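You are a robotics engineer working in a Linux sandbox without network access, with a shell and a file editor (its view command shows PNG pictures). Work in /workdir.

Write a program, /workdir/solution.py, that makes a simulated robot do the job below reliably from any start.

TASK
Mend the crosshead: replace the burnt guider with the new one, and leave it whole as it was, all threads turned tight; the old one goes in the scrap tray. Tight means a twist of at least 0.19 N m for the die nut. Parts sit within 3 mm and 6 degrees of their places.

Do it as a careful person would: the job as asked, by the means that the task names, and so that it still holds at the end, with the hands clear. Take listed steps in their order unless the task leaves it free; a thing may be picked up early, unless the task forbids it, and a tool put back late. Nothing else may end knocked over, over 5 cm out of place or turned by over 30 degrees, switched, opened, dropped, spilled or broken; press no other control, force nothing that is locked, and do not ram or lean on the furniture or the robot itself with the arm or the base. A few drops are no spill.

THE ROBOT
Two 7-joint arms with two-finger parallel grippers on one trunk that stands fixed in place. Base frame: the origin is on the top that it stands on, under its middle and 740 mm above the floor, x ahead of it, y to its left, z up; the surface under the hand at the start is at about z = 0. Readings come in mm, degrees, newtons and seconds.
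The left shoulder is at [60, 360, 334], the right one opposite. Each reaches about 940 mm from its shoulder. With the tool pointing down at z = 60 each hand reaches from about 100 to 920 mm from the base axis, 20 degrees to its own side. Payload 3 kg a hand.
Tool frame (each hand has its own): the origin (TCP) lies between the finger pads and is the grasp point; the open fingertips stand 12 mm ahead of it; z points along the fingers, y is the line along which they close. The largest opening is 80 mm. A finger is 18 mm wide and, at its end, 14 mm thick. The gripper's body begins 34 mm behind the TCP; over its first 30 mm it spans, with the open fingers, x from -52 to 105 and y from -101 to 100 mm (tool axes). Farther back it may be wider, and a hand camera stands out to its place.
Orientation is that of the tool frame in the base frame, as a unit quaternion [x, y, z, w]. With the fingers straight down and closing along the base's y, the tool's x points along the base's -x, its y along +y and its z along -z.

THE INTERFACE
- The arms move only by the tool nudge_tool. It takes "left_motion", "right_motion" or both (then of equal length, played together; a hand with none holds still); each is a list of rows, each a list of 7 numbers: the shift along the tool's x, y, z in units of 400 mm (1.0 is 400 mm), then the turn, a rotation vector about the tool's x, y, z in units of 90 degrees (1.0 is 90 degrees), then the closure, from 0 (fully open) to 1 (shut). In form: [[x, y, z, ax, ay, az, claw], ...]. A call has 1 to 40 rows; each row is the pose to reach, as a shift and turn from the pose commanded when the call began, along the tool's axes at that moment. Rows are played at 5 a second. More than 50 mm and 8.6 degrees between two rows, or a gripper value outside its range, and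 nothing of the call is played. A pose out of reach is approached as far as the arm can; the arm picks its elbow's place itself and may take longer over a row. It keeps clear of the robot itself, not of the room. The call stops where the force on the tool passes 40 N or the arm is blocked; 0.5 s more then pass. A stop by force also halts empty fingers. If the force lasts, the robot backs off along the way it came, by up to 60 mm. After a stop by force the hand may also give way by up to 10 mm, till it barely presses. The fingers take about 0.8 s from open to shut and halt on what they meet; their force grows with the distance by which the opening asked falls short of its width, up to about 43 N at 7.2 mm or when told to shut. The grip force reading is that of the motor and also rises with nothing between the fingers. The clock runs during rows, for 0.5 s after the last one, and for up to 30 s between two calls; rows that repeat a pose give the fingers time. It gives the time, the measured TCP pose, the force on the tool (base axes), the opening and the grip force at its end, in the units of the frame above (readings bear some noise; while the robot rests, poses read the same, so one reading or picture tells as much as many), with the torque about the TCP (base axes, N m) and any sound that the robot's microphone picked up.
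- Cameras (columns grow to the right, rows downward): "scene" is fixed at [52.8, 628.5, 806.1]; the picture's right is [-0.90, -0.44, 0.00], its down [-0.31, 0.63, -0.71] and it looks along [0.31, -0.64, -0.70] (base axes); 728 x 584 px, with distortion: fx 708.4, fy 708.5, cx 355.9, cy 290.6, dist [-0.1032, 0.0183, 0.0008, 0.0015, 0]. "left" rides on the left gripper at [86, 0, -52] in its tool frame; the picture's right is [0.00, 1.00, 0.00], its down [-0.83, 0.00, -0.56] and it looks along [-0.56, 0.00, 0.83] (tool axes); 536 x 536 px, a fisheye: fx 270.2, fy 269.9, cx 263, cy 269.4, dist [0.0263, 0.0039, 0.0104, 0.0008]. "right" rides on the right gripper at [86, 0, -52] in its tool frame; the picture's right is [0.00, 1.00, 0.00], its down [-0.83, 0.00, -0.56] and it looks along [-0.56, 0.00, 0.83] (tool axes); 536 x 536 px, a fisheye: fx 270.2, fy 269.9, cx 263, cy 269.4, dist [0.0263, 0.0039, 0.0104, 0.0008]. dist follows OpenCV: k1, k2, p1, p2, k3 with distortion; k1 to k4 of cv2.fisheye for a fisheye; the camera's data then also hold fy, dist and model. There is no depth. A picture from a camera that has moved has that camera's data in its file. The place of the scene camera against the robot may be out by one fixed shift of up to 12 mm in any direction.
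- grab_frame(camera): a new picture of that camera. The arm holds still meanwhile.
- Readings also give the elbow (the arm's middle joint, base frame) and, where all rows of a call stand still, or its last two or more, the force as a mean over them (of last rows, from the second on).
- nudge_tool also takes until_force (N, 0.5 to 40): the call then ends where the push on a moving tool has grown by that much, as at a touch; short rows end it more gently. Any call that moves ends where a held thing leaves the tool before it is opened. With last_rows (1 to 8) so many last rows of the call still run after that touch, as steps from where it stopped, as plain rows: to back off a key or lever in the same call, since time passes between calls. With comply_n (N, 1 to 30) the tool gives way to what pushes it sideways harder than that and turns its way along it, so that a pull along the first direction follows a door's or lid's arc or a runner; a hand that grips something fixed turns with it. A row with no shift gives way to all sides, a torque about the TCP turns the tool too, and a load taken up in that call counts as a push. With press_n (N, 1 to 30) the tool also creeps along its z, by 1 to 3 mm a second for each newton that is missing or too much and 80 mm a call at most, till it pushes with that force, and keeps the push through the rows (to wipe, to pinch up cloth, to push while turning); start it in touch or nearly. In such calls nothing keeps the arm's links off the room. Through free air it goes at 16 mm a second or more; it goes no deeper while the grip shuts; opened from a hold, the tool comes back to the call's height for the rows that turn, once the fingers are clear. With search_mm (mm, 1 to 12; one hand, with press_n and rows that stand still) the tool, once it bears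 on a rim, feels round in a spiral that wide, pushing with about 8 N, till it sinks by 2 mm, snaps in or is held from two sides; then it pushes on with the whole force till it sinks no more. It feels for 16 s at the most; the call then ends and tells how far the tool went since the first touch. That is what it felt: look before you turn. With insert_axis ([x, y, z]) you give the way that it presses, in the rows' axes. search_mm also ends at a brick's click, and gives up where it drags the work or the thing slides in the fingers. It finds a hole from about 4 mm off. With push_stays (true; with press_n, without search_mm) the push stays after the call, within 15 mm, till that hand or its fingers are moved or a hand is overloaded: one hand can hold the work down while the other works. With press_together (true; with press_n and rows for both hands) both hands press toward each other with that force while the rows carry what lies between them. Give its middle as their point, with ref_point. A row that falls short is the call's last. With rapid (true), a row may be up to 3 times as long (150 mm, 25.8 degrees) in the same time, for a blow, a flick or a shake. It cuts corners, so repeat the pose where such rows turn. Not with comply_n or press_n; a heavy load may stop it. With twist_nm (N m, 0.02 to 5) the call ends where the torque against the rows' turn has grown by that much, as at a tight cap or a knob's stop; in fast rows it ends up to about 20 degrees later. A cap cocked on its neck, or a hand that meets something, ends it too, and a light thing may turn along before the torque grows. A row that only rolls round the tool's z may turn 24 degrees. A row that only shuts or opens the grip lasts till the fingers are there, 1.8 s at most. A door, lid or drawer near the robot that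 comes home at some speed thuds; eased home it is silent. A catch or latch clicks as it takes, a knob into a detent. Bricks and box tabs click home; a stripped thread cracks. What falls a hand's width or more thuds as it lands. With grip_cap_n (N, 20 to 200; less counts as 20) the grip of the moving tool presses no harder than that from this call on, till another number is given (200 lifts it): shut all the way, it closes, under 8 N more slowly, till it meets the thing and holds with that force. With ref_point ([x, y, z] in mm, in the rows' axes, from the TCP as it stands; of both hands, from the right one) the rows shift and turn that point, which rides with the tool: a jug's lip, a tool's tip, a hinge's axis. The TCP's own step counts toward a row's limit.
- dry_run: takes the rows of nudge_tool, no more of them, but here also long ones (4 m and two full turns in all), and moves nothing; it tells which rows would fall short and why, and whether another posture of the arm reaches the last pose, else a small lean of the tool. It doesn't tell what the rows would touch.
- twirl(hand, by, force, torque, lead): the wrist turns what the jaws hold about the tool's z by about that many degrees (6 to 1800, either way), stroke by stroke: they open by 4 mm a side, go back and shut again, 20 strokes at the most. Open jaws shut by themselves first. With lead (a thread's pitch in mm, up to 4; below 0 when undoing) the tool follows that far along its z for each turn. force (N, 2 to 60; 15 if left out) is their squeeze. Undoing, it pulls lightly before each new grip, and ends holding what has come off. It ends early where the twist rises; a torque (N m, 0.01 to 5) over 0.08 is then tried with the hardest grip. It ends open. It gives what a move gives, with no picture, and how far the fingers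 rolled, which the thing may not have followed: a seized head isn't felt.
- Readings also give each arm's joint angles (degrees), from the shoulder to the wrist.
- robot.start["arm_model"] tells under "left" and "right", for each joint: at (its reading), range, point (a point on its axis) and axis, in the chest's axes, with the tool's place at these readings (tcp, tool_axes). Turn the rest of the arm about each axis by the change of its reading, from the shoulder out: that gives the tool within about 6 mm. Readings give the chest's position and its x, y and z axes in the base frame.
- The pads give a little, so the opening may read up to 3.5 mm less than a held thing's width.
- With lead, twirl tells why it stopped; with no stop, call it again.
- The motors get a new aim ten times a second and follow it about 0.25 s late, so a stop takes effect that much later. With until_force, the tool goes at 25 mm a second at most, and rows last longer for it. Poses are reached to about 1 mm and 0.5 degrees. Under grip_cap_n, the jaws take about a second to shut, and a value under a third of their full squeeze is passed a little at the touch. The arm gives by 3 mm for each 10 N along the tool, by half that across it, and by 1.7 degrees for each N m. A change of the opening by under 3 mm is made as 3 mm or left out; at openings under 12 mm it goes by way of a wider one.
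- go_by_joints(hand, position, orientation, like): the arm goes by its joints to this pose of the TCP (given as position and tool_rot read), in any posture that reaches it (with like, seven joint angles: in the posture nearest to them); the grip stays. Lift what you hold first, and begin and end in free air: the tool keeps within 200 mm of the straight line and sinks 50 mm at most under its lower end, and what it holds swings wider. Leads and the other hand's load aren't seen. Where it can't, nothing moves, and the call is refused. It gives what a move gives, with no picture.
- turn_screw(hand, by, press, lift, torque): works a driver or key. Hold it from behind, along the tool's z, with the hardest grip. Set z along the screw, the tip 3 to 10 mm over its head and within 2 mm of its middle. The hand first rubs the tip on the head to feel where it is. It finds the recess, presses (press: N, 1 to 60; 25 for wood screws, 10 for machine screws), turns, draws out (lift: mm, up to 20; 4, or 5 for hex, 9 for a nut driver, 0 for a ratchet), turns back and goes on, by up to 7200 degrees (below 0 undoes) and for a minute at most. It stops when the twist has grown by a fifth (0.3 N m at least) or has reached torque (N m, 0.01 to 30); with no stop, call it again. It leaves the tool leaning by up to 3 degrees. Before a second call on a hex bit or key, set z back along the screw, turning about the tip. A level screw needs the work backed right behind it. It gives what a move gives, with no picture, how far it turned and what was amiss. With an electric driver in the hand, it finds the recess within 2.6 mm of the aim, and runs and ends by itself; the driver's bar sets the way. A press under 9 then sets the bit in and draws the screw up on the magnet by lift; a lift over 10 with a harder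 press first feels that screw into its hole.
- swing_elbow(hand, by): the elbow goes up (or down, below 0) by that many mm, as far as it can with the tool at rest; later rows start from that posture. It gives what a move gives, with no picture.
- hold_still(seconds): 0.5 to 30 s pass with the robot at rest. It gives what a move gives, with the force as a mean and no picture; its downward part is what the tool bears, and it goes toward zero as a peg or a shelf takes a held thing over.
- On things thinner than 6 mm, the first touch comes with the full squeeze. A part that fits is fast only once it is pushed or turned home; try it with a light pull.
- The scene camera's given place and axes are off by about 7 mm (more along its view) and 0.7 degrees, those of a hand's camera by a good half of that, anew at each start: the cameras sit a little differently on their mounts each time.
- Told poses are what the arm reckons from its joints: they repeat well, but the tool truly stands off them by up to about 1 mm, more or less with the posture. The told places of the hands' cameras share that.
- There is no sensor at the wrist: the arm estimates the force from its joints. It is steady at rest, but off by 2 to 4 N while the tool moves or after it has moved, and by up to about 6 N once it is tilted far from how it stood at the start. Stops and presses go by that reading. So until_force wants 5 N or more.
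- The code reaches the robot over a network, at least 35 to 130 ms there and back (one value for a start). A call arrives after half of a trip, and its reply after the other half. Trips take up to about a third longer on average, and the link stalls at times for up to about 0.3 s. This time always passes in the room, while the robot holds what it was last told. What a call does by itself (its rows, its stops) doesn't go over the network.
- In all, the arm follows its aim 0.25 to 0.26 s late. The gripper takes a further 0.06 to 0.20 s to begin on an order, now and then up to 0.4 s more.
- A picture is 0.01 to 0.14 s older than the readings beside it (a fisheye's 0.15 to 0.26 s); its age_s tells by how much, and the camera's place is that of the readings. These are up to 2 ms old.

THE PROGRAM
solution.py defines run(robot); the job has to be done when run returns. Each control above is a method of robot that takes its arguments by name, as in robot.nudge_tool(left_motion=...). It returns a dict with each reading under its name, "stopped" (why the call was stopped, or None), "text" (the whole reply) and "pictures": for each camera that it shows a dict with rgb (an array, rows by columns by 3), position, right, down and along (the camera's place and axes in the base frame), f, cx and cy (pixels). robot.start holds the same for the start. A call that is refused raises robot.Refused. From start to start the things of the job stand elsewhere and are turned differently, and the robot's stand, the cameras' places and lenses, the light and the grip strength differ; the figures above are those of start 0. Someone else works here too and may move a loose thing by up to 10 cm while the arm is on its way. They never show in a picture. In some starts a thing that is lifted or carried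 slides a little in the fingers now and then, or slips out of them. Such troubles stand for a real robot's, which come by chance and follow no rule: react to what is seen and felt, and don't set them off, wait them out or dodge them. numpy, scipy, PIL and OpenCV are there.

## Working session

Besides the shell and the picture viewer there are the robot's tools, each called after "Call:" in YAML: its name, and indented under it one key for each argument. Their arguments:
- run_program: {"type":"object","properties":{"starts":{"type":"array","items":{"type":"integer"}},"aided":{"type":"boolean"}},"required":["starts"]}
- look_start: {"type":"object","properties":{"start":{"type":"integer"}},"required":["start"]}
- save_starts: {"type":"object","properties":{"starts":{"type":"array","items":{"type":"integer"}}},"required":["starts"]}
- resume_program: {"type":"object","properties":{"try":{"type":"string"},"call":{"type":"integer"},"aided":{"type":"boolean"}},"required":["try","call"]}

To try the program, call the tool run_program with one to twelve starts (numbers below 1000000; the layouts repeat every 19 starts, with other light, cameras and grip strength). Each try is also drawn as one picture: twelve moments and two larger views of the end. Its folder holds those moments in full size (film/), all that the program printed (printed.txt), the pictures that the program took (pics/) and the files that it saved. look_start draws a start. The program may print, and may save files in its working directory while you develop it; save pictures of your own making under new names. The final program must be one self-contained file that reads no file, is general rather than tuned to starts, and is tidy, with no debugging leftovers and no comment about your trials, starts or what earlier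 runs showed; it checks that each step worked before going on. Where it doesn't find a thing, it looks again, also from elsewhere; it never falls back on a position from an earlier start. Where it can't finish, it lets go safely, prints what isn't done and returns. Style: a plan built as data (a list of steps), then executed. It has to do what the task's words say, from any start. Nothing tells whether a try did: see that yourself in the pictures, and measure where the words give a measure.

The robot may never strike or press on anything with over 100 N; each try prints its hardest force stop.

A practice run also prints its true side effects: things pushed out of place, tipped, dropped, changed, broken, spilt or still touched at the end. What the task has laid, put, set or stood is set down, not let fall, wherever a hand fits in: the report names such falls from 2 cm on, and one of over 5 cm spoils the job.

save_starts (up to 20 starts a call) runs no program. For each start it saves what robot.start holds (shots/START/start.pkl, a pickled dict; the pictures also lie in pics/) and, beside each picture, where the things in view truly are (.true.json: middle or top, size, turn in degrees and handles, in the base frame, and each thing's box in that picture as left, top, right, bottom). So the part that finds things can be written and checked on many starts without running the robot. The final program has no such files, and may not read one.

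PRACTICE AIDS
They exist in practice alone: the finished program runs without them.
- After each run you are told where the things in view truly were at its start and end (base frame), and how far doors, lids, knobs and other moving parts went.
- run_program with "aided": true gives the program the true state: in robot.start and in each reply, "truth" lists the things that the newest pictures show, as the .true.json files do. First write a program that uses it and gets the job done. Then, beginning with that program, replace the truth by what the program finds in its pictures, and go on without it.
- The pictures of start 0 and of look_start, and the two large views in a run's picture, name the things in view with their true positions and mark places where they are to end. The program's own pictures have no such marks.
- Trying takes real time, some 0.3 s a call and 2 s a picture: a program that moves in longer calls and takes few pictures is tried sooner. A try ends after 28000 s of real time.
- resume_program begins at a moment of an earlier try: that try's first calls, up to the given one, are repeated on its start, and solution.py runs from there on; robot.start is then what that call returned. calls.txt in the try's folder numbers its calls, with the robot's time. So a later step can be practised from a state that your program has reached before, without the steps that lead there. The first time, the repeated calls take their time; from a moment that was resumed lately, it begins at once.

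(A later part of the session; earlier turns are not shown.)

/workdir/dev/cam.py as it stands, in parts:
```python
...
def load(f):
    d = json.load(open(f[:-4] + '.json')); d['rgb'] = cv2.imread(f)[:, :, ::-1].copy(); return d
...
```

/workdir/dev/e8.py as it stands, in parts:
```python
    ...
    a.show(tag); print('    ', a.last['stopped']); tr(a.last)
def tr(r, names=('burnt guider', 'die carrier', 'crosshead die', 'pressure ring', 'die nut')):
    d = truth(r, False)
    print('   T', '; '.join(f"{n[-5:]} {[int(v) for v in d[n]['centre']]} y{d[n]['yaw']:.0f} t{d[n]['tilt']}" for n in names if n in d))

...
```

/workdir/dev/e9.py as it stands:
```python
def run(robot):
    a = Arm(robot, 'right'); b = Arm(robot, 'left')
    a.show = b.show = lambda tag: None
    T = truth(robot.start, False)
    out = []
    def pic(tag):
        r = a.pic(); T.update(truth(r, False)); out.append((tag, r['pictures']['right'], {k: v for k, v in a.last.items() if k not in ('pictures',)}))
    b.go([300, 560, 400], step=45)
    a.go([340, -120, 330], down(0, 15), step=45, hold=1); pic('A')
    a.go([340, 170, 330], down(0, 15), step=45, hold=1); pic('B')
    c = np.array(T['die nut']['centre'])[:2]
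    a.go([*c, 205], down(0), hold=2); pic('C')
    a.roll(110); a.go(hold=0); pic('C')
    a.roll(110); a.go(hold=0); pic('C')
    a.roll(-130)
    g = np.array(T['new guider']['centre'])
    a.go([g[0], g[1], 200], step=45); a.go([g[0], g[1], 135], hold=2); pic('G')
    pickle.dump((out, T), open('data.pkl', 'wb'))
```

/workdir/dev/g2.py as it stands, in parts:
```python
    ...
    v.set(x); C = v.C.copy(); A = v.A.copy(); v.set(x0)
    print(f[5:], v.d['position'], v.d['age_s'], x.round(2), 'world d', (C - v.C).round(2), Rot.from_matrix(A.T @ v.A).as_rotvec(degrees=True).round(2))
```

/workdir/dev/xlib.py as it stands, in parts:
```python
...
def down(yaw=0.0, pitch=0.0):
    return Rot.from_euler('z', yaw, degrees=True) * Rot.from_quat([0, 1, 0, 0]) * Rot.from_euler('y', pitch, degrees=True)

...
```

View /workdir/pics/m.png

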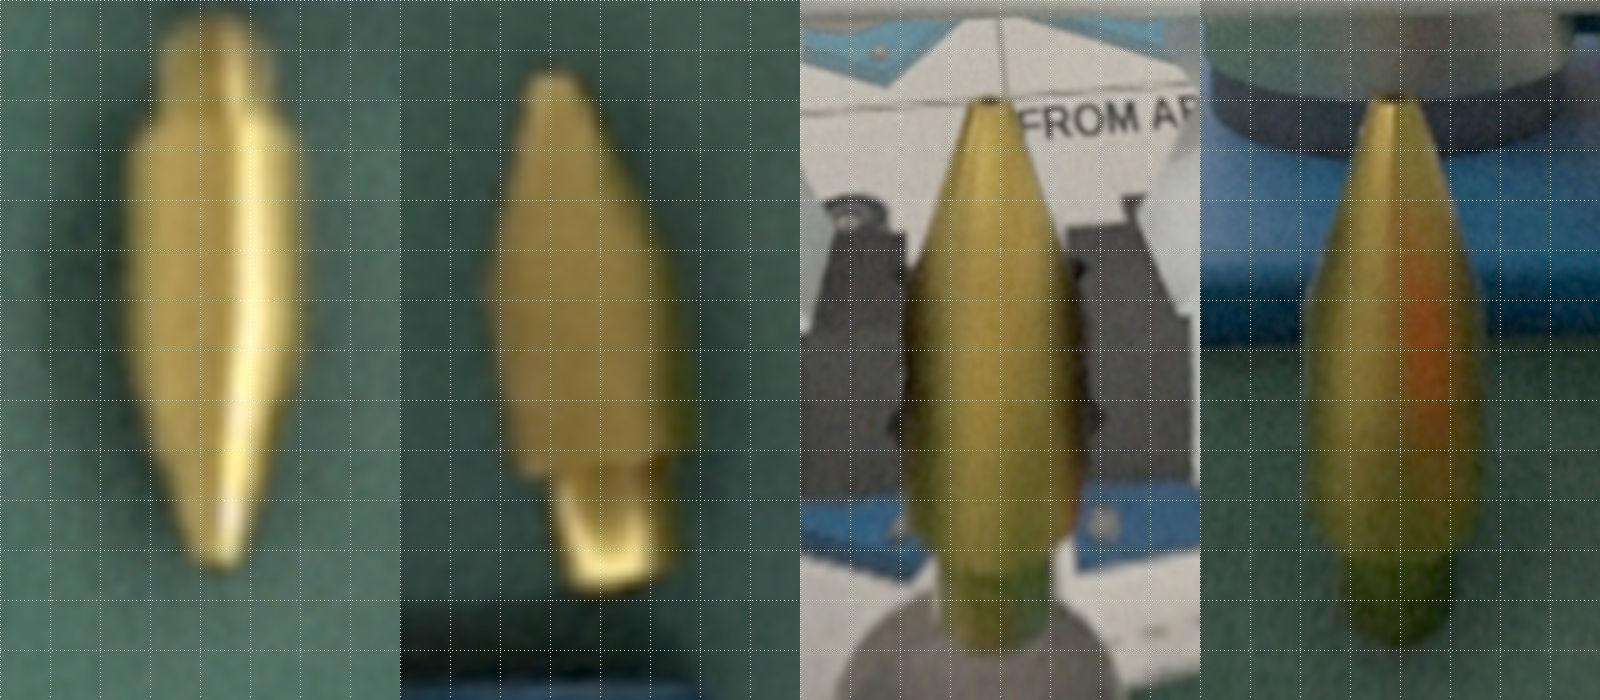

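```bash
mkdir -p /workdir/src; cd /workdir/src; cat > a_shapes.py <<'EOF'
"""Mend the crosshead: take it apart, swap the burnt guider for the new one, and build it up again.

The hand camera is calibrated on the crosshead itself. Every part is a turned shape whose outline is
fitted to the pictures: on the bench, in the fingers and on its seat. A height map of the bench keeps
the hand clear of everything. Lengths are in mm, angles in degrees, forces in N.
"""
from dataclasses import dataclass, replace

import cv2
import numpy as np
from scipy.spatial.transform import Rotation

UP = np.array([0.0, 0.0, 1.0])


class Trouble(Exception):
    """A step went wrong in a way that another attempt may put right."""


class Dropped(Trouble):
    """The held part has left the fingers."""


class GiveUp(Exception):
    """The job cannot be finished."""


def turn(axis, degrees):
    """Rotation matrix about one of the axes 'x', 'y', 'z'."""
    c, s = np.cos(np.radians(degrees)), np.sin(np.radians(degrees))
    return np.array({'x': [[1, 0, 0], [0, c, -s], [0, s, c]],
                     'y': [[c, 0, s], [0, 1, 0], [-s, 0, c]],
                     'z': [[c, -s, 0], [s, c, 0], [0, 0, 1]]}[axis])


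def grid(*axes):
    """All combinations of the given coordinates, one point a row."""
    return np.stack(np.meshgrid(*axes, indexing='ij'), -1).reshape(-1, len(axes)).astype(float)


def circle(radius, z, count, centre=(0.0, 0.0)):
    """Points on a level circle, and the tangents there."""
    angle = np.linspace(0, 2 * np.pi, count, endpoint=False)
    c, s = np.cos(angle), np.sin(angle)
    return np.c_[centre[0] + radius * c, centre[1] + radius * s, np.full(count, z)], np.c_[-s, c, 0 * c]


def line(start, end, spacing):
    """Points along a straight edge, and the tangents there."""
    start, span = np.array(start, float), np.subtract(end, start)
    count = max(1, int(np.linalg.norm(span) / spacing))
    share = (np.arange(count) + 0.5) / count
    return start + share[:, None] * span, np.tile(span / np.linalg.norm(span), (count, 1))


@dataclass(frozen=True)
class Pose:
    """Where a thing or the tool is: its origin, its heading (yaw) and its lean about its own y (pitch)."""
    at: np.ndarray
    yaw: float = 0.0
    pitch: float = 0.0

    @property
    def axes(self):
        return turn('z', self.yaw) @ turn('y', self.pitch)

    @property
    def axis(self):
        return self.axes[:, 2]

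    def shifted(self, by):
        return replace(self, at=self.at + by)

    def to_base(self, points):
        return np.asarray(points) @ self.axes.T + self.at

    def to_own(self, points):
        return (np.asarray(points) - self.at) @ self.axes

    def carrying(self, held):
        """The pose of a thing that has the pose `held` (without yaw) in this frame."""
        return Pose(self.to_base(held.at), self.yaw, self.pitch + held.pitch)


# ---------------------------------------------------------------------------------------------- shapes

class Turned:
    """A turned shape, given by its section: corners (radius, height), marked 1 where a rim shows."""
    CELL = 0.25

    def __init__(self, section):
        section = np.array(section, float)
        self.corners = section[:, :2]
        self.rims = self.corners[section[:, 2] > 0]
        self.radius, self.height = self.corners.max(0)
        solid = np.zeros((int(self.height / self.CELL) + 8, int(self.radius / self.CELL) + 8), np.uint8)
        cv2.fillPoly(solid, [np.round(self.corners / self.CELL + [0, 4]).astype(np.int32)], 1)
        self.solid = cv2.erode(solid, np.ones((5, 5), np.uint8)) > 0
        self.hull = np.vstack([circle(r, z, 16)[0] for r, z in self.corners if r > 0])

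    def contains(self, points):
        row = np.clip(points[..., 2] / self.CELL + 4.5, 0, self.solid.shape[0] - 1).astype(int)
        column = np.minimum(np.hypot(points[..., 0], points[..., 1]) / self.CELL + 0.5, self.solid.shape[1] - 1)
        return self.solid[row, column.astype(int)]

    def hides(self, points, eye):
        """Which of the points (in the shape's frame) the shape covers for this eye."""
        sight = eye - points
        sight /= np.linalg.norm(sight, axis=1)[:, None]
        along = ((UP * self.height / 2 - points) * sight).sum(1)
        span = np.hypot(self.radius, self.height / 2)
        steps = np.maximum(along[:, None] + np.arange(-span, span, 1.5), 0)
        return self.contains(points[:, None] + steps[..., None] * sight[:, None]).any(1)

    def outline(self, eye):
        """Rims and side contours, covered or not."""
        pieces = [circle(r, z, int(np.clip(2.5 * r, 10, 56))) for r, z in self.rims]
        distance, bearing = np.hypot(eye[0], eye[1]) + 1e-6, np.arctan2(eye[1], eye[0])
        for (r0, z0), (r1, z1) in zip(self.corners, self.corners[1:]):
            grazing = (r0 + (r1 - r0) / (z1 - z0) * (eye[2] - z0)) / distance if z1 - z0 > 3 else 1
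            if abs(grazing) < 1:
                for side in (bearing - np.arccos(grazing), bearing + np.arccos(grazing)):
                    out = np.array([np.cos(side), np.sin(side), 0])
                    pieces.append(line(r0 * out + z0 * UP, r1 * out + z1 * UP, 2.0))
        return pieces

    def edges(self, eye):
        """Points and tangents of the edges that show to this eye (in the shape's frame)."""
        points, tangents = (np.vstack(column) for column in zip(*self.outline(eye)))
        shown = ~self.hides(points, eye)
        return points[shown], tangents[shown]


class Mounted(Turned):
    """The crosshead's turned body together with the bolted plate that it stands on."""
    PLATE = (59.7, 74.8, 11.5)
    BOLTS = grid((-45, 45), (-60, 60))

    def outline(self, eye):
        pieces = super().outline(eye) + [circle(7.3, 13.6, 16, bolt) for bolt in self.BOLTS]
        x, y, top = self.PLATE
        for side in (-1, 1):
            z = 0 if side * eye[0] > x else top
            pieces.append(line((side * x, 8 - y, z), (side * x, y - 8, z), 5.0))
            z = 0 if side * eye[1] > y else top
            pieces.append(line((8 - x, side * y, z), (x - 8, side * y, z), 5.0))
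        return pieces


@dataclass(frozen=True)
class Part:
    """A part of the crosshead. Heights count from its foot, `seat` from the bench."""
    name: str
    shape: Turned
    seat: float         # where its foot is when it has been fitted
    depth: float        # how far it sinks from the rim that can stop it to its seat
    grip_at: float      # where the TCP holds it
    grip_width: float
    brass: bool = False


GUIDER = Turned([(0, 0, 0), (5.8, 0, 1), (5.8, 10, 0), (8.2, 10, 1), (9, 11.5, 0), (9, 30, 0), (2.4, 50, 1),
                 (0, 50, 0)])
CARRIER_SIDE = [(10, 0, 1), (13.7, 0, 1), (13.7, 5, 0), (19, 5, 1), (19, 35.5, 1)]
BODY_SIDE = [(0, 12, 0), (42, 12, 0), (42, 70, 0), (40, 72, 0), (21, 72, 0)]

NUT = Part('die nut', Turned([(21.5, 0, 1), (26, 0, 1), (26, 71, 1), (25, 72, 0), (12, 72, 1), (12, 65, 0),
                              (21.5, 65, 0)]), seat=87, depth=3, grip_at=50, grip_width=52)
RING = Part('pressure ring', Turned([(8.5, 0, 0), (19, 0, 1), (19, 10.7, 1), (8.5, 11, 1)]),
            seat=133, depth=14, grip_at=13.5, grip_width=38)
DIE = Part('crosshead die', Turned([(7, 0, 1), (13, 0, 1), (13, 20, 1), (7.6, 20, 0), (7.6, 34, 1), (1.2, 34, 1),
                                    (1.2, 20, 0)]), seat=113, depth=8, grip_at=22, grip_width=26)
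CARRIER = Part('die carrier', Turned(CARRIER_SIDE + [(13.3, 36, 1), (13.3, 28, 0), (10, 28, 1)]),
               seat=85, depth=5, grip_at=26, grip_width=38)
PACK = Part('die pack', Turned(CARRIER_SIDE + [(13, 36, 0), (13, 48, 0), (19, 48, 1), (19, 58.7, 1), (7.6, 59, 0),
                                               (7.6, 62, 1), (1.2, 62, 1), (1.2, 48, 0), (10, 28, 0)]),
            seat=85, depth=5, grip_at=30.5, grip_width=38)
BURNT = Part('burnt guider', GUIDER, seat=74, depth=10, grip_at=30, grip_width=18)
NEW = Part('new guider', GUIDER, seat=74, depth=10, grip_at=30, grip_width=18, brass=True)

NUT_TIGHT = 79.0
WHOLE_HEAD = Mounted(BODY_SIDE + [(21, 79, 0), (26, 79, 0), (26, 150, 1), (25, 151, 0), (12, 151, 1), (12, 144, 0),
                                  (7.6, 144, 0), (7.6, 147, 1), (1.2, 147, 1), (0, 147, 0)])
BARE_HEAD = Mounted(BODY_SIDE + [(21, 90, 1), (14.2, 90, 1), (14.2, 84, 0), (6.1, 84, 1), (6.1, 74, 0), (0, 74, 0)])

TRAY_SIZE, TRAY_HEIGHT, TRAY_FLOOR = (120, 100), 35, 4
BLOCK_SIZE, BLOCK_HEIGHT = (80, 42), 18
LEAFLET_WIDTH, LEAFLET_DEPTH, LEAFLET_HEIGHT = 420, 193, 265
ROBOT_FEET = [((30, 360), 115), ((30, -360), 115), ((-10, 0), 55)]
EOF
cat > b_vision.py <<'EOF'


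# -------------------------------------------------------------------------------------------- pictures

class View:
    """A picture of a hand camera, with the hand's pose, its opening and the correction of the camera's mount.

    A hand's pose has x pointing away from the camera and z up along the gripper, against the fingers.
    """

    def __init__(self, picture, hand, opening, mount):
        self.data, self.hand, self.opening = picture, hand, opening
        self.image = cv2.GaussianBlur(picture['rgb'].astype(np.float32), (0, 0), 0.7)
        self.size = np.array(self.image.shape[1::-1])
        self.remount(mount)
        self.colours = self.sort_colours()

    def remount(self, mount):
        """Shift (mount[:3]) and turn (mount[3:]) the camera from its told place, along its own axes."""
        told = np.array([self.data['right'], self.data['down'], self.data['along']], float)
        self.eye = np.array(self.data['position'], float) + mount[:3] @ told
        self.axes = Rotation.from_rotvec(mount[3:], degrees=True).as_matrix() @ told

    def bend(self, angle):
        return angle * np.polyval([*self.data['dist'][3::-1], 1], angle ** 2)

    def project(self, points):
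        seen = (points - self.eye) @ self.axes.T
        off = np.hypot(seen[..., 0], seen[..., 1]) + 1e-9
        scale = self.bend(np.arctan2(off, seen[..., 2])) / off
        return seen[..., :2] * scale[..., None] * [self.data['f'], self.data['fy']] + [self.data['cx'], self.data['cy']]

    def on_level(self, pixels, z):
        """Where the pixels' rays meet the level z; very far off for rays that do not point down."""
        flat = (np.asarray(pixels, float) - [self.data['cx'], self.data['cy']]) / [self.data['f'], self.data['fy']]
        bent = np.linalg.norm(flat, axis=-1, keepdims=True) + 1e-9
        table = np.linspace(0, 1.5, 300)
        angle = np.interp(bent, self.bend(table), table)
        rays = np.concatenate([flat / bent * np.sin(angle), np.cos(angle)], -1) @ self.axes
        return self.eye + rays * (self.eye[2] - z) / np.maximum(-rays[..., 2:], 1e-3)

    def blind(self, points):
        """Which points are out of the picture, or behind the palm or the fingers."""
        pixels = self.project(points)
        out = (pixels < 4).any(-1) | (pixels > self.size - 5).any(-1)
        out |= np.linalg.norm(pixels - self.size / 2, axis=-1) > 0.56 * self.size[0]
        eye, own = self.hand.to_own(self.eye), self.hand.to_own(points)
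        for x in (-30, -11, 0, 11):
            beyond = own[..., 0] > x
            share = (x - eye[0]) / np.where(beyond, own[..., 0] - eye[0], 1)
            side, height = (eye[i] + share * (own[..., i] - eye[i]) for i in (1, 2))
            out |= beyond & (height > 35)
            if x > -30:
                inner = self.opening / 2 - 1.5
                out |= beyond & (height > -14) & (abs(side) > inner) & (abs(side) < inner + 23 + 0.35 * height)
        return out

    def sort_colours(self):
        """Masks of the colours that matter, all judged against the green mat of this picture."""
        logs = np.log(self.image + 8)
        red, green, blue = logs.transpose(2, 0, 1)
        greenish = (green > red + 0.2) & (green > blue + 0.03) & (green < blue + 0.55) & (green > 3.3)
        greenish[int(0.8 * self.size[1]):] = False
        logs = logs - np.median(logs[greenish] if greenish.sum() > 500 else logs.reshape(-1, 3), axis=0)
        light, redder, bluer = logs.mean(2), logs[..., 0] - logs[..., 1], logs[..., 2] - logs[..., 1]
        foreign = np.hypot(np.hypot(redder / 0.24, bluer / 0.2), np.maximum(abs(light + 0.1) - 0.5, 0) / 0.25)
        return {'mat': foreign < 1,
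                'blue': (bluer > 0.35) & (bluer - redder > 0.45),
                'red': (redder > 1.05) & (bluer > -0.1),
                'white': (light > 0.55) & (redder > 0.25) & (redder < 0.95) & (bluer > -0.1) & (bluer < 0.5),
                'brass': bluer < -0.28}

    def read(self, layer, points):
        """A mask's values where the points appear."""
        pixels = np.clip(np.round(self.project(points)).astype(int), 0, self.size - 1)
        return layer[pixels[..., 1], pixels[..., 0]]

    def edges_near(self, points, tangents, reach):
        """For each model edge point: the normal in the picture, the edge found along it, and its contrast."""
        pixels = self.project(points)
        along = self.project(points + 0.1 * tangents) - pixels
        along /= np.linalg.norm(along, axis=1)[:, None] + 1e-12
        normals = along[:, ::-1] * [-1, 1]
        offsets = np.arange(-reach - 1, reach + 1.01, 0.25)
        profile = 0
        for aside in (-1.2, 0, 1.2):
            at = (pixels + aside * along)[:, None] + offsets[:, None] * normals[:, None]
            profile = profile + cv2.remap(self.image, at.astype(np.float32), None, cv2.INTER_CUBIC) / 3
        slope = np.linalg.norm(profile[:, 6:] - profile[:, :-6], axis=2)
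        contrast = slope[:, 1:-1] / (profile[:, 4:-4].mean(2) + 20)
        offsets = offsets[4:-4]
        peak = (slope[:, 1:-1] >= slope[:, :-2]) & (slope[:, 1:-1] >= slope[:, 2:])
        best = np.argmax(peak * np.sqrt(contrast) * np.exp(-0.5 * (offsets / reach) ** 2), axis=1)
        rows = np.arange(len(best))
        return normals, pixels + offsets[best, None] * normals, (contrast * peak)[rows, best]


@dataclass
class Fit:
    """The outcome of fitting a shape: the numbers found, the pose that they give, and how well it matches."""
    values: np.ndarray
    pose: Pose
    match: float


def fit_shape(views, shape, place, spread, hidden=None, reaches=(6, 4, 2.5, 1.5), start=None, mount=None):
    """Move a shape till its edges lie on those of the pictures.

    place(values) gives the shape's pose, spread tells how far from zero each value is expected, and
    hidden(view, points) which points other things cover. With a mount, the last six values correct it.
    """
    spread = np.array(spread, float)
    values = np.zeros(len(spread)) if start is None else np.array(start, float)

    def pose_for(values):
        for view in views if mount is not None else ():
            view.remount(mount + values[-6:])
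        return place(values)

    def misses(values):
        pose = pose_for(values)
        return np.concatenate([((view.project(pose.to_base(points)) - pixels) * normals).sum(1)
                               for view, points, normals, pixels, _ in found])

    for reach in reaches:
        pose, found = pose_for(values), []
        for view in views:
            points, tangents = shape.edges(pose.to_own(view.eye))
            placed = pose.to_base(points)
            shown = ~view.blind(placed) & ~(hidden(view, placed) if hidden else False)
            if shown.any():
                found.append((view, points[shown], *view.edges_near(placed[shown], tangents[shown] @ pose.axes.T, reach)))
        if sum(len(entry[1]) for entry in found) < 12:
            return Fit(values, pose, 0.0)
        trust = np.minimum(np.concatenate([entry[4] for entry in found]) / 0.25, 1)
        miss = misses(values)
        slopes = np.stack([(misses(values + 0.01 * unit) - miss) / 0.01 for unit in np.eye(len(values))], 1)
        step = np.zeros(len(values))
        for _ in range(6):
            weight = trust ** 2 / (1 + ((miss + slopes @ step) / (0.3 * reach)) ** 2)
            weighted = slopes.T * weight
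            step = -np.linalg.solve(weighted @ slopes + np.diag(spread ** -2), weighted @ miss + values / spread ** 2)
        values = values + step
    match = np.mean(trust * np.exp(-0.5 * (misses(values) / 0.8) ** 2))
    return Fit(values, pose_for(values), float(match))


def find_patch(views, colour, level, size, around=(350, 0), extent=(400, 520), hole=0, edge_only=False):
    """The level rectangle that best shows this colour within and none of it around: its pose and a score up to 1.

    With edge_only it is the strip along the near side (-x) of something larger, with mat before and beside it.
    """
    cell = 3.0
    xs, ys = (centre + np.arange(-half, half + cell, cell) for centre, half in zip(around, extent))
    points = grid(xs, ys, [level]).reshape(len(xs), len(ys), 3)
    inside, outside, count = (np.zeros(points.shape[:2], np.float32) for _ in range(3))
    for view in views:
        seen = ~view.blind(points)
        count += seen
        inside += seen * view.read(view.colours[colour], points)
        outside += seen * (view.read(view.colours['mat'], points) if edge_only else
                           ~view.read(view.colours[colour], points))
    inside, outside = inside / np.maximum(count, 1), outside / np.maximum(count, 1)
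    radius = int((np.hypot(*size) / 2 + 30) / cell)
    near = grid(*[np.arange(-radius, radius + 1) * cell] * 2, [0]).reshape(2 * radius + 1, -1, 3)
    best = (-1, None)
    for yaw in np.arange(-90, 90, 2 if edge_only else 4):
        own = near @ turn('z', yaw)
        beyond = np.maximum(abs(own[..., 0]) - size[0] / 2, abs(own[..., 1]) - size[1] / 2)
        within = (beyond < 0) & (np.hypot(own[..., 0], own[..., 1]) >= hole)
        rim = (beyond > 0) & (beyond < 15)
        if edge_only:
            rim = (beyond > 0) & (beyond < 25) & (own[..., 0] < size[0] / 2)
        score = 1
        for layer, zone in ((inside, within), (outside, rim)):
            score = score * cv2.filter2D(layer, -1, zone.astype(np.float32) / zone.sum(), borderType=cv2.BORDER_CONSTANT)
        if score.max() > best[0]:
            i, j = np.unravel_index(score.argmax(), score.shape)
            best = (float(score.max()), Pose(np.array([xs[i], ys[j], 0.0]), float(yaw)))
    return best[1], best[0]
EOF
cd ..; cat > dev/off.py <<'EOF'
import sys, pickle, time, glob, os
src = ''.join(open(f).read() for f in sorted(glob.glob('/workdir/src/*.py')))
open('/workdir/dev/built.py', 'w').write(src)
sys.path.insert(0, '/workdir/dev')
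from built import *
np.set_printoptions(suppress=True, linewidth=200, precision=2)
def hand_pose(rep, h='right'):
    M = Rotation.from_quat(rep[h + '_tool_rot']).as_matrix() @ np.diag([-1., 1, -1])
    return Pose(np.array(rep[h + '_position']), np.degrees(np.arctan2(-M[0, 1], M[1, 1])), np.degrees(np.arctan2(-M[2, 0], M[2, 2])))
def views_of(s, mount=np.zeros(6)):
    out, T = pickle.load(open(f'/workdir/data/{s}.pkl', 'rb'))
    return [View(p, hand_pose(r), r['right_grip_width'], mount) for _, p, r in out], T
def paint(v):
    m = v.data['rgb'].copy() // 2
    for k, c in (('mat', (0, 70, 0)), ('blue', (0, 0, 255)), ('red', (255, 0, 0)), ('white', (255, 255, 255)), ('brass', (255, 255, 0))): m[v.colours[k]] = c
    px = grid(np.arange(536), np.arange(536))[:, ::-1].reshape(536, 536, 2)
    b = v.blind(v.on_level(px, 0)); m[b] = m[b] // 2 + np.uint8([80, 0, 80])
    return m[:, :, ::-1]
EOF
cat > dev/t1.py <<'EOF'
from off import *
ims = []
for s in range(19, 38):
    vs, T = views_of(s); t0 = time.time()
    plate, ps = find_patch(vs[:2], 'blue', 11, (120, 150), hole=48)
    tray, ts = find_patch(vs[:2], 'red', 18, TRAY_SIZE)
    blk, bs = find_patch(vs[:2], 'white', 12, BLOCK_SIZE)
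    lf, ls = find_patch(vs[:2], 'white', 0, (12, 420), edge_only=True)
    L = T['leaflet']; Lp = Pose(np.array(L['centre']), L['yaw'] + 90)
    print(s, 'plate', (plate.at - T['die nut']['centre'])[:2], plate.yaw, round(ps, 2), '| tray', (tray.at - T['scrap tray']['centre'])[:2], (tray.yaw - T['scrap tray']['yaw'] + 90) % 180 - 90, round(ts, 2), '| blk', blk.at[:2], blk.yaw, round(bs, 2), '| leaf', Lp.to_own(lf.at)[:2].round(0), lf.yaw - Lp.yaw, round(ls, 2), round(time.time() - t0, 1))
    if s in (20, 22, 30, 34): ims.append(np.vstack([paint(vs[0])[:480], paint(vs[5])[:480]]))
cv2.imwrite('/workdir/pics/m.png', cv2.resize(np.hstack(ims), None, fx=.75, fy=.75, interpolation=cv2.INTER_AREA))
EOF
cd dev; python3 t1.py
```

```text
19 plate [ 2. -7.] -2.0 0.58 | tray [-1. -3.] -1.0 0.71 | blk [256. -58.] -90.0 0.77 | leaf [-82.  -6.] 1.0 0.88 2.2
20 plate [ 0. -4.] 2.0 0.52 | tray [5. 0.] 3.0 0.77 | blk [154. -55.] -90.0 0.77 | leaf [-89.  -7.] 2.0 0.68 2.2
21 plate [ 1. -7.] 2.0 0.59 | tray [ 6. -4.] -1.0 0.81 | blk [208. -55.] -90.0 0.77 | leaf [-88.   1.] 1.0 0.83 2.2
22 plate [-5. -6.] 2.0 0.51 | tray [-1. -5.] 0.0 0.73 | blk [ 199. -163.] -90.0 0.75 | leaf [-90.  -4.] 1.0 0.86 2.2
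23 plate [-4.  2.] 2.0 0.53 | tray [ 1. -2.] 6.0 0.69 | blk [ 250. -205.] -90.0 0.76 | leaf [-88.  -4.] 0.0 0.87 2.2
24 plate [-1. -1.] 2.0 0.6 | tray [ 3. -3.] -2.0 0.71 | blk [253. -55.] -90.0 0.77 | leaf [-87.  -3.] 1.0 0.73 2.3
25 plate [ 1. -5.] 2.0 0.53 | tray [ 3. -3.] 0.0 0.76 | blk [ 205. -109.] -90.0 0.78 | leaf [-86.   2.] -1.0 0.87 2.2
26 plate [ 0. -7.] 2.0 0.5 | tray [ 1. -5.] 1.0 0.81 | blk [157. -52.] -90.0 0.77 | leaf [-92.  -1.] 1.0 0.8 2.2
27 plate [-1.  6.] -2.0 0.54 | tray [3. 3.] -1.0 0.7 | blk [ 253. -145.] -90.0 0.79 | leaf [-84.  -1.] 0.0 0.89 2.3
28 plate [-2.  0.] -2.0 0.58 | tray [-22.   3.] -90.0 0.69 | blk [202.  -4.] -90.0 0.76 | leaf [-88.   7.] -1.0 0.86 2.2
29 plate [-4. -4.] 2.0 0.6 | tray [-3.  8.] -88.0 0.7 | blk [250. -58.] -90.0 0.77 | leaf [-86.   8.] 1.0 0.81 2.2
30 plate [5. 1.] -2.0 0.53 | tray [3. 4.] -1.0 0.78 | blk [262. -97.] -90.0 0.79 | leaf [-82.  -9.] -1.0 0.86 2.2
31 plate [-5. -3.] 2.0 0.58 | tray [ 1. -2.] 0.0 0.72 | blk [202.  -7.] -90.0 0.73 | leaf [-88.   3.] 0.0 0.84 2.2
32 plate [-2.  0.] -2.0 0.52 | tray [-2.  1.] -1.0 0.81 | blk [ 199. -154.] -90.0 0.78 | leaf [-92.  -0.] 0.0 0.83 2.3
33 plate [ 2. -7.] -2.0 0.58 | tray [ 0. -6.] -2.0 0.8 | blk [256. -49.] -90.0 0.8 | leaf [-90. -12.] 0.0 0.85 2.4
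34 plate [ 4. -1.] -2.0 0.54 | tray [ 9. -7.] -1.0 0.74 | blk [ 211. -199.] -90.0 0.78 | leaf [-82.  -8.] 0.0 0.88 2.4
35 plate [-5.  3.] 2.0 0.52 | tray [-4.  1.] -2.0 0.77 | blk [ 199. -151.] -90.0 0.79 | leaf [-95.  15.] 0.0 0.86 2.3
36 plate [1. 0.] 2.0 0.56 | tray [3. 1.] 1.0 0.75 | blk [205.  -4.] -90.0 0.78 | leaf [-85.   7.] 0.0 0.87 2.4
37 plate [-1.  1.] -2.0 0.54 | tray [ 0. -2.] 0.0 0.71 | blk [ 253. -103.] -90.0 0.78 | leaf [-88.   3.] -1.0 0.53 2.3
```

View /workdir/pics/m.png

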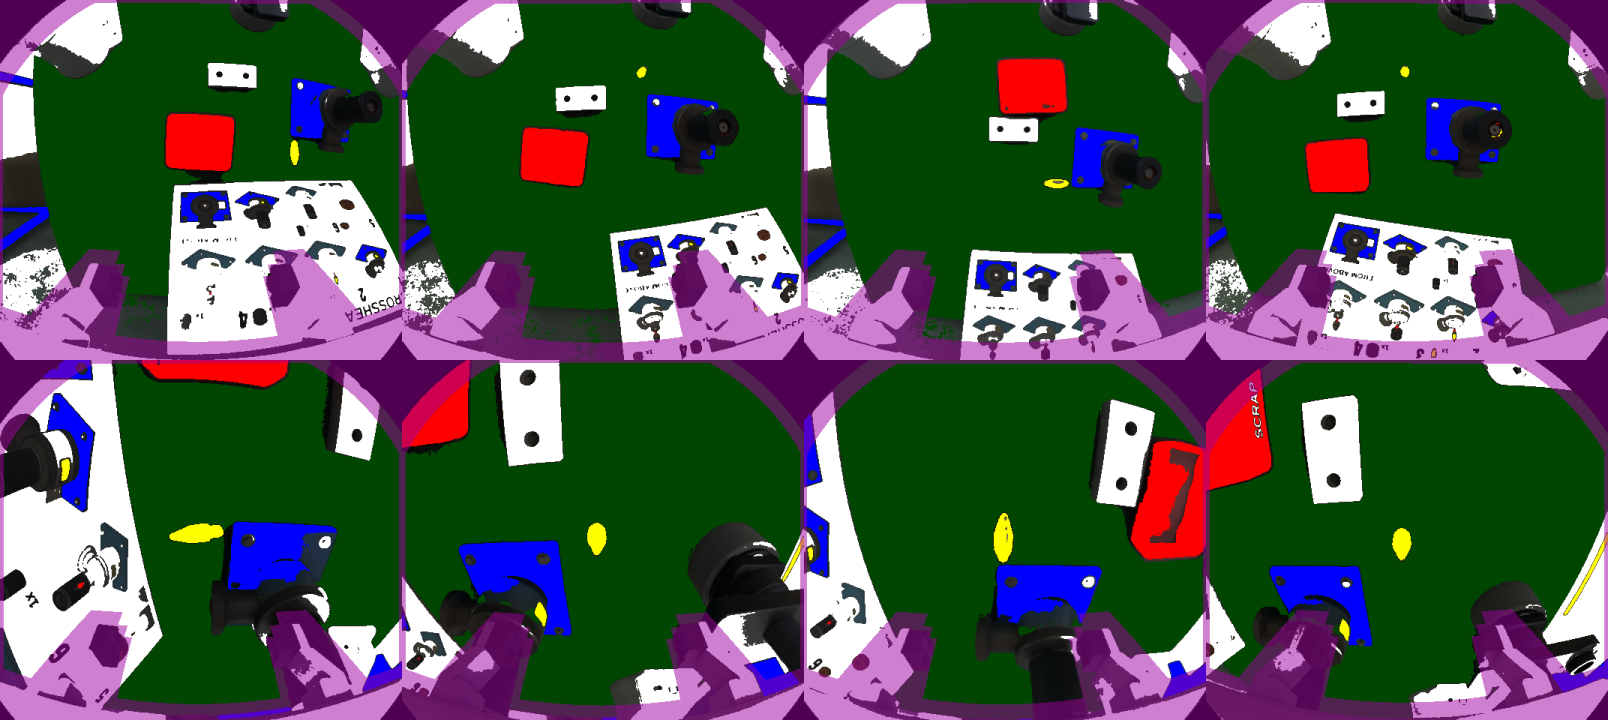

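```bash
cd /workdir && ls . src dev data runs | head -120 && cat src/a_shapes.py
```

```text
.:
data
dev
pics
runs
shots
solution.py
src
start0

data:
19.pkl
20.pkl
21.pkl
22.pkl
23.pkl
24.pkl
25.pkl
26.pkl
27.pkl
28.pkl
29.pkl
30.pkl
31.pkl
32.pkl
33.pkl
34.pkl
35.pkl
36.pkl
37.pkl

dev:
built.py
cal5.npy
cam.py
e1.py
e2.py
e3.py
e4.py
e5.py
e6.py
e7.py
e8.py
e9.py
g2.py
g3.py
g4.py
geo.py
mont.py
off.py
t1.py
xlib.py

runs:
002_start5
003_start5
004_start5
005_start5
006_start5
007_start16
008_start5
009_start5
010_start19
010_start20
010_start21
010_start22
010_start23
010_start25
010_start26
010_start27
010_start28
010_start29
010_start30
010_start31
011_start24
011_start32
011_start33
011_start34
011_start35
011_start36
011_start37

src:
a_shapes.py
b_vision.py
"""Mend the crosshead: take it apart, swap the burnt guider for the new one, and build it up again.

The hand camera is calibrated on the crosshead itself. Every part is a turned shape whose outline is
fitted to the pictures: on the bench, in the fingers and on its seat. A height map of the bench keeps
the hand clear of everything. Lengths are in mm, angles in degrees, forces in N.
"""
from dataclasses import dataclass, replace

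import cv2
import numpy as np
from scipy.spatial.transform import Rotation

UP = np.array([0.0, 0.0, 1.0])


class Trouble(Exception):
    """A step went wrong in a way that another attempt may put right."""


class Dropped(Trouble):
    """The held part has left the fingers."""


class GiveUp(Exception):
    """The job cannot be finished."""


def turn(axis, degrees):
    """Rotation matrix about one of the axes 'x', 'y', 'z'."""
    c, s = np.cos(np.radians(degrees)), np.sin(np.radians(degrees))
    return np.array({'x': [[1, 0, 0], [0, c, -s], [0, s, c]],
                     'y': [[c, 0, s], [0, 1, 0], [-s, 0, c]],
                     'z': [[c, -s, 0], [s, c, 0], [0, 0, 1]]}[axis])


def grid(*axes):
    """All combinations of the given coordinates, one point a row."""
    return np.stack(np.meshgrid(*axes, indexing='ij'), -1).reshape(-1, len(axes)).astype(float)


def circle(radius, z, count, centre=(0.0, 0.0)):
    """Points on a level circle, and the tangents there."""
    angle = np.linspace(0, 2 * np.pi, count, endpoint=False)
    c, s = np.cos(angle), np.sin(angle)
    return np.c_[centre[0] + radius * c, centre[1] + radius * s, np.full(count, z)], np.c_[-s, c, 0 * c]


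def line(start, end, spacing):
    """Points along a straight edge, and the tangents there."""
    start, span = np.array(start, float), np.subtract(end, start)
    count = max(1, int(np.linalg.norm(span) / spacing))
    share = (np.arange(count) + 0.5) / count
    return start + share[:, None] * span, np.tile(span / np.linalg.norm(span), (count, 1))


@dataclass(frozen=True)
class Pose:
    """Where a thing or the tool is: its origin, its heading (yaw) and its lean about its own y (pitch)."""
    at: np.ndarray
    yaw: float = 0.0
    pitch: float = 0.0

    @property
    def axes(self):
        return turn('z', self.yaw) @ turn('y', self.pitch)

    @property
    def axis(self):
        return self.axes[:, 2]

    def shifted(self, by):
        return replace(self, at=self.at + by)

    def to_base(self, points):
        return np.asarray(points) @ self.axes.T + self.at

    def to_own(self, points):
        return (np.asarray(points) - self.at) @ self.axes

    def carrying(self, held):
        """The pose of a thing that has the pose `held` (without yaw) in this frame."""
        return Pose(self.to_base(held.at), self.yaw, self.pitch + held.pitch)


# ---------------------------------------------------------------------------------------------- shapes

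class Turned:
    """A turned shape, given by its section: corners (radius, height), marked 1 where a rim shows."""
    CELL = 0.25

    def __init__(self, section):
        section = np.array(section, float)
        self.corners = section[:, :2]
        self.rims = self.corners[section[:, 2] > 0]
        self.radius, self.height = self.corners.max(0)
        solid = np.zeros((int(self.height / self.CELL) + 8, int(self.radius / self.CELL) + 8), np.uint8)
        cv2.fillPoly(solid, [np.round(self.corners / self.CELL + [0, 4]).astype(np.int32)], 1)
        self.solid = cv2.erode(solid, np.ones((5, 5), np.uint8)) > 0
        self.hull = np.vstack([circle(r, z, 16)[0] for r, z in self.corners if r > 0])

    def contains(self, points):
        row = np.clip(points[..., 2] / self.CELL + 4.5, 0, self.solid.shape[0] - 1).astype(int)
        column = np.minimum(np.hypot(points[..., 0], points[..., 1]) / self.CELL + 0.5, self.solid.shape[1] - 1)
        return self.solid[row, column.astype(int)]

    def hides(self, points, eye):
        """Which of the points (in the shape's frame) the shape covers for this eye."""
        sight = eye - points
        sight /= np.linalg.norm(sight, axis=1)[:, None]
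        along = ((UP * self.height / 2 - points) * sight).sum(1)
        span = np.hypot(self.radius, self.height / 2)
        steps = np.maximum(along[:, None] + np.arange(-span, span, 1.5), 0)
        return self.contains(points[:, None] + steps[..., None] * sight[:, None]).any(1)

    def outline(self, eye):
        """Rims and side contours, covered or not."""
        pieces = [circle(r, z, int(np.clip(2.5 * r, 10, 56))) for r, z in self.rims]
        distance, bearing = np.hypot(eye[0], eye[1]) + 1e-6, np.arctan2(eye[1], eye[0])
        for (r0, z0), (r1, z1) in zip(self.corners, self.corners[1:]):
            grazing = (r0 + (r1 - r0) / (z1 - z0) * (eye[2] - z0)) / distance if z1 - z0 > 3 else 1
            if abs(grazing) < 1:
                for side in (bearing - np.arccos(grazing), bearing + np.arccos(grazing)):
                    out = np.array([np.cos(side), np.sin(side), 0])
                    pieces.append(line(r0 * out + z0 * UP, r1 * out + z1 * UP, 2.0))
        return pieces

    def edges(self, eye):
        """Points and tangents of the edges that show to this eye (in the shape's frame)."""
        points, tangents = (np.vstack(column) for column in zip(*self.outline(eye)))
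        shown = ~self.hides(points, eye)
        return points[shown], tangents[shown]


class Mounted(Turned):
    """The crosshead's turned body together with the bolted plate that it stands on."""
    PLATE = (59.7, 74.8, 11.5)
    BOLTS = grid((-45, 45), (-60, 60))

    def outline(self, eye):
        pieces = super().outline(eye) + [circle(7.3, 13.6, 16, bolt) for bolt in self.BOLTS]
        x, y, top = self.PLATE
        for side in (-1, 1):
            z = 0 if side * eye[0] > x else top
            pieces.append(line((side * x, 8 - y, z), (side * x, y - 8, z), 5.0))
            z = 0 if side * eye[1] > y else top
            pieces.append(line((8 - x, side * y, z), (x - 8, side * y, z), 5.0))
        return pieces


@dataclass(frozen=True)
class Part:
    """A part of the crosshead. Heights count from its foot, `seat` from the bench."""
    name: str
    shape: Turned
    seat: float         # where its foot is when it has been fitted
    depth: float        # how far it sinks from the rim that can stop it to its seat
    grip_at: float      # where the TCP holds it
    grip_width: float
    brass: bool = False


GUIDER = Turned([(0, 0, 0), (5.8, 0, 1), (5.8, 10, 0), (8.2, 10, 1), (9, 11.5, 0), (9, 30, 0), (2.4, 50, 1),
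                 (0, 50, 0)])
CARRIER_SIDE = [(10, 0, 1), (13.7, 0, 1), (13.7, 5, 0), (19, 5, 1), (19, 35.5, 1)]
BODY_SIDE = [(0, 12, 0), (42, 12, 0), (42, 70, 0), (40, 72, 0), (21, 72, 0)]

NUT = Part('die nut', Turned([(21.5, 0, 1), (26, 0, 1), (26, 71, 1), (25, 72, 0), (12, 72, 1), (12, 65, 0),
                              (21.5, 65, 0)]), seat=87, depth=3, grip_at=50, grip_width=52)
RING = Part('pressure ring', Turned([(8.5, 0, 0), (19, 0, 1), (19, 10.7, 1), (8.5, 11, 1)]),
            seat=133, depth=14, grip_at=13.5, grip_width=38)
DIE = Part('crosshead die', Turned([(7, 0, 1), (13, 0, 1), (13, 20, 1), (7.6, 20, 0), (7.6, 34, 1), (1.2, 34, 1),
                                    (1.2, 20, 0)]), seat=113, depth=8, grip_at=22, grip_width=26)
CARRIER = Part('die carrier', Turned(CARRIER_SIDE + [(13.3, 36, 1), (13.3, 28, 0), (10, 28, 1)]),
               seat=85, depth=5, grip_at=26, grip_width=38)
PACK = Part('die pack', Turned(CARRIER_SIDE + [(13, 36, 0), (13, 48, 0), (19, 48, 1), (19, 58.7, 1), (7.6, 59, 0),
                                               (7.6, 62, 1), (1.2, 62, 1), (1.2, 48, 0), (10, 28, 0)]),
            seat=85, depth=5, grip_at=30.5, grip_width=38)
BURNT = Part('burnt guider', GUIDER, seat=74, depth=10, grip_at=30, grip_width=18)
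NEW = Part('new guider', GUIDER, seat=74, depth=10, grip_at=30, grip_width=18, brass=True)

NUT_TIGHT = 79.0
WHOLE_HEAD = Mounted(BODY_SIDE + [(21, 79, 0), (26, 79, 0), (26, 150, 1), (25, 151, 0), (12, 151, 1), (12, 144, 0),
                                  (7.6, 144, 0), (7.6, 147, 1), (1.2, 147, 1), (0, 147, 0)])
BARE_HEAD = Mounted(BODY_SIDE + [(21, 90, 1), (14.2, 90, 1), (14.2, 84, 0), (6.1, 84, 1), (6.1, 74, 0), (0, 74, 0)])

TRAY_SIZE, TRAY_HEIGHT, TRAY_FLOOR = (120, 100), 35, 4
BLOCK_SIZE, BLOCK_HEIGHT = (80, 42), 18
LEAFLET_WIDTH, LEAFLET_DEPTH, LEAFLET_HEIGHT = 420, 193, 265
ROBOT_FEET = [((30, 360), 115), ((30, -360), 115), ((-10, 0), 55)]
```

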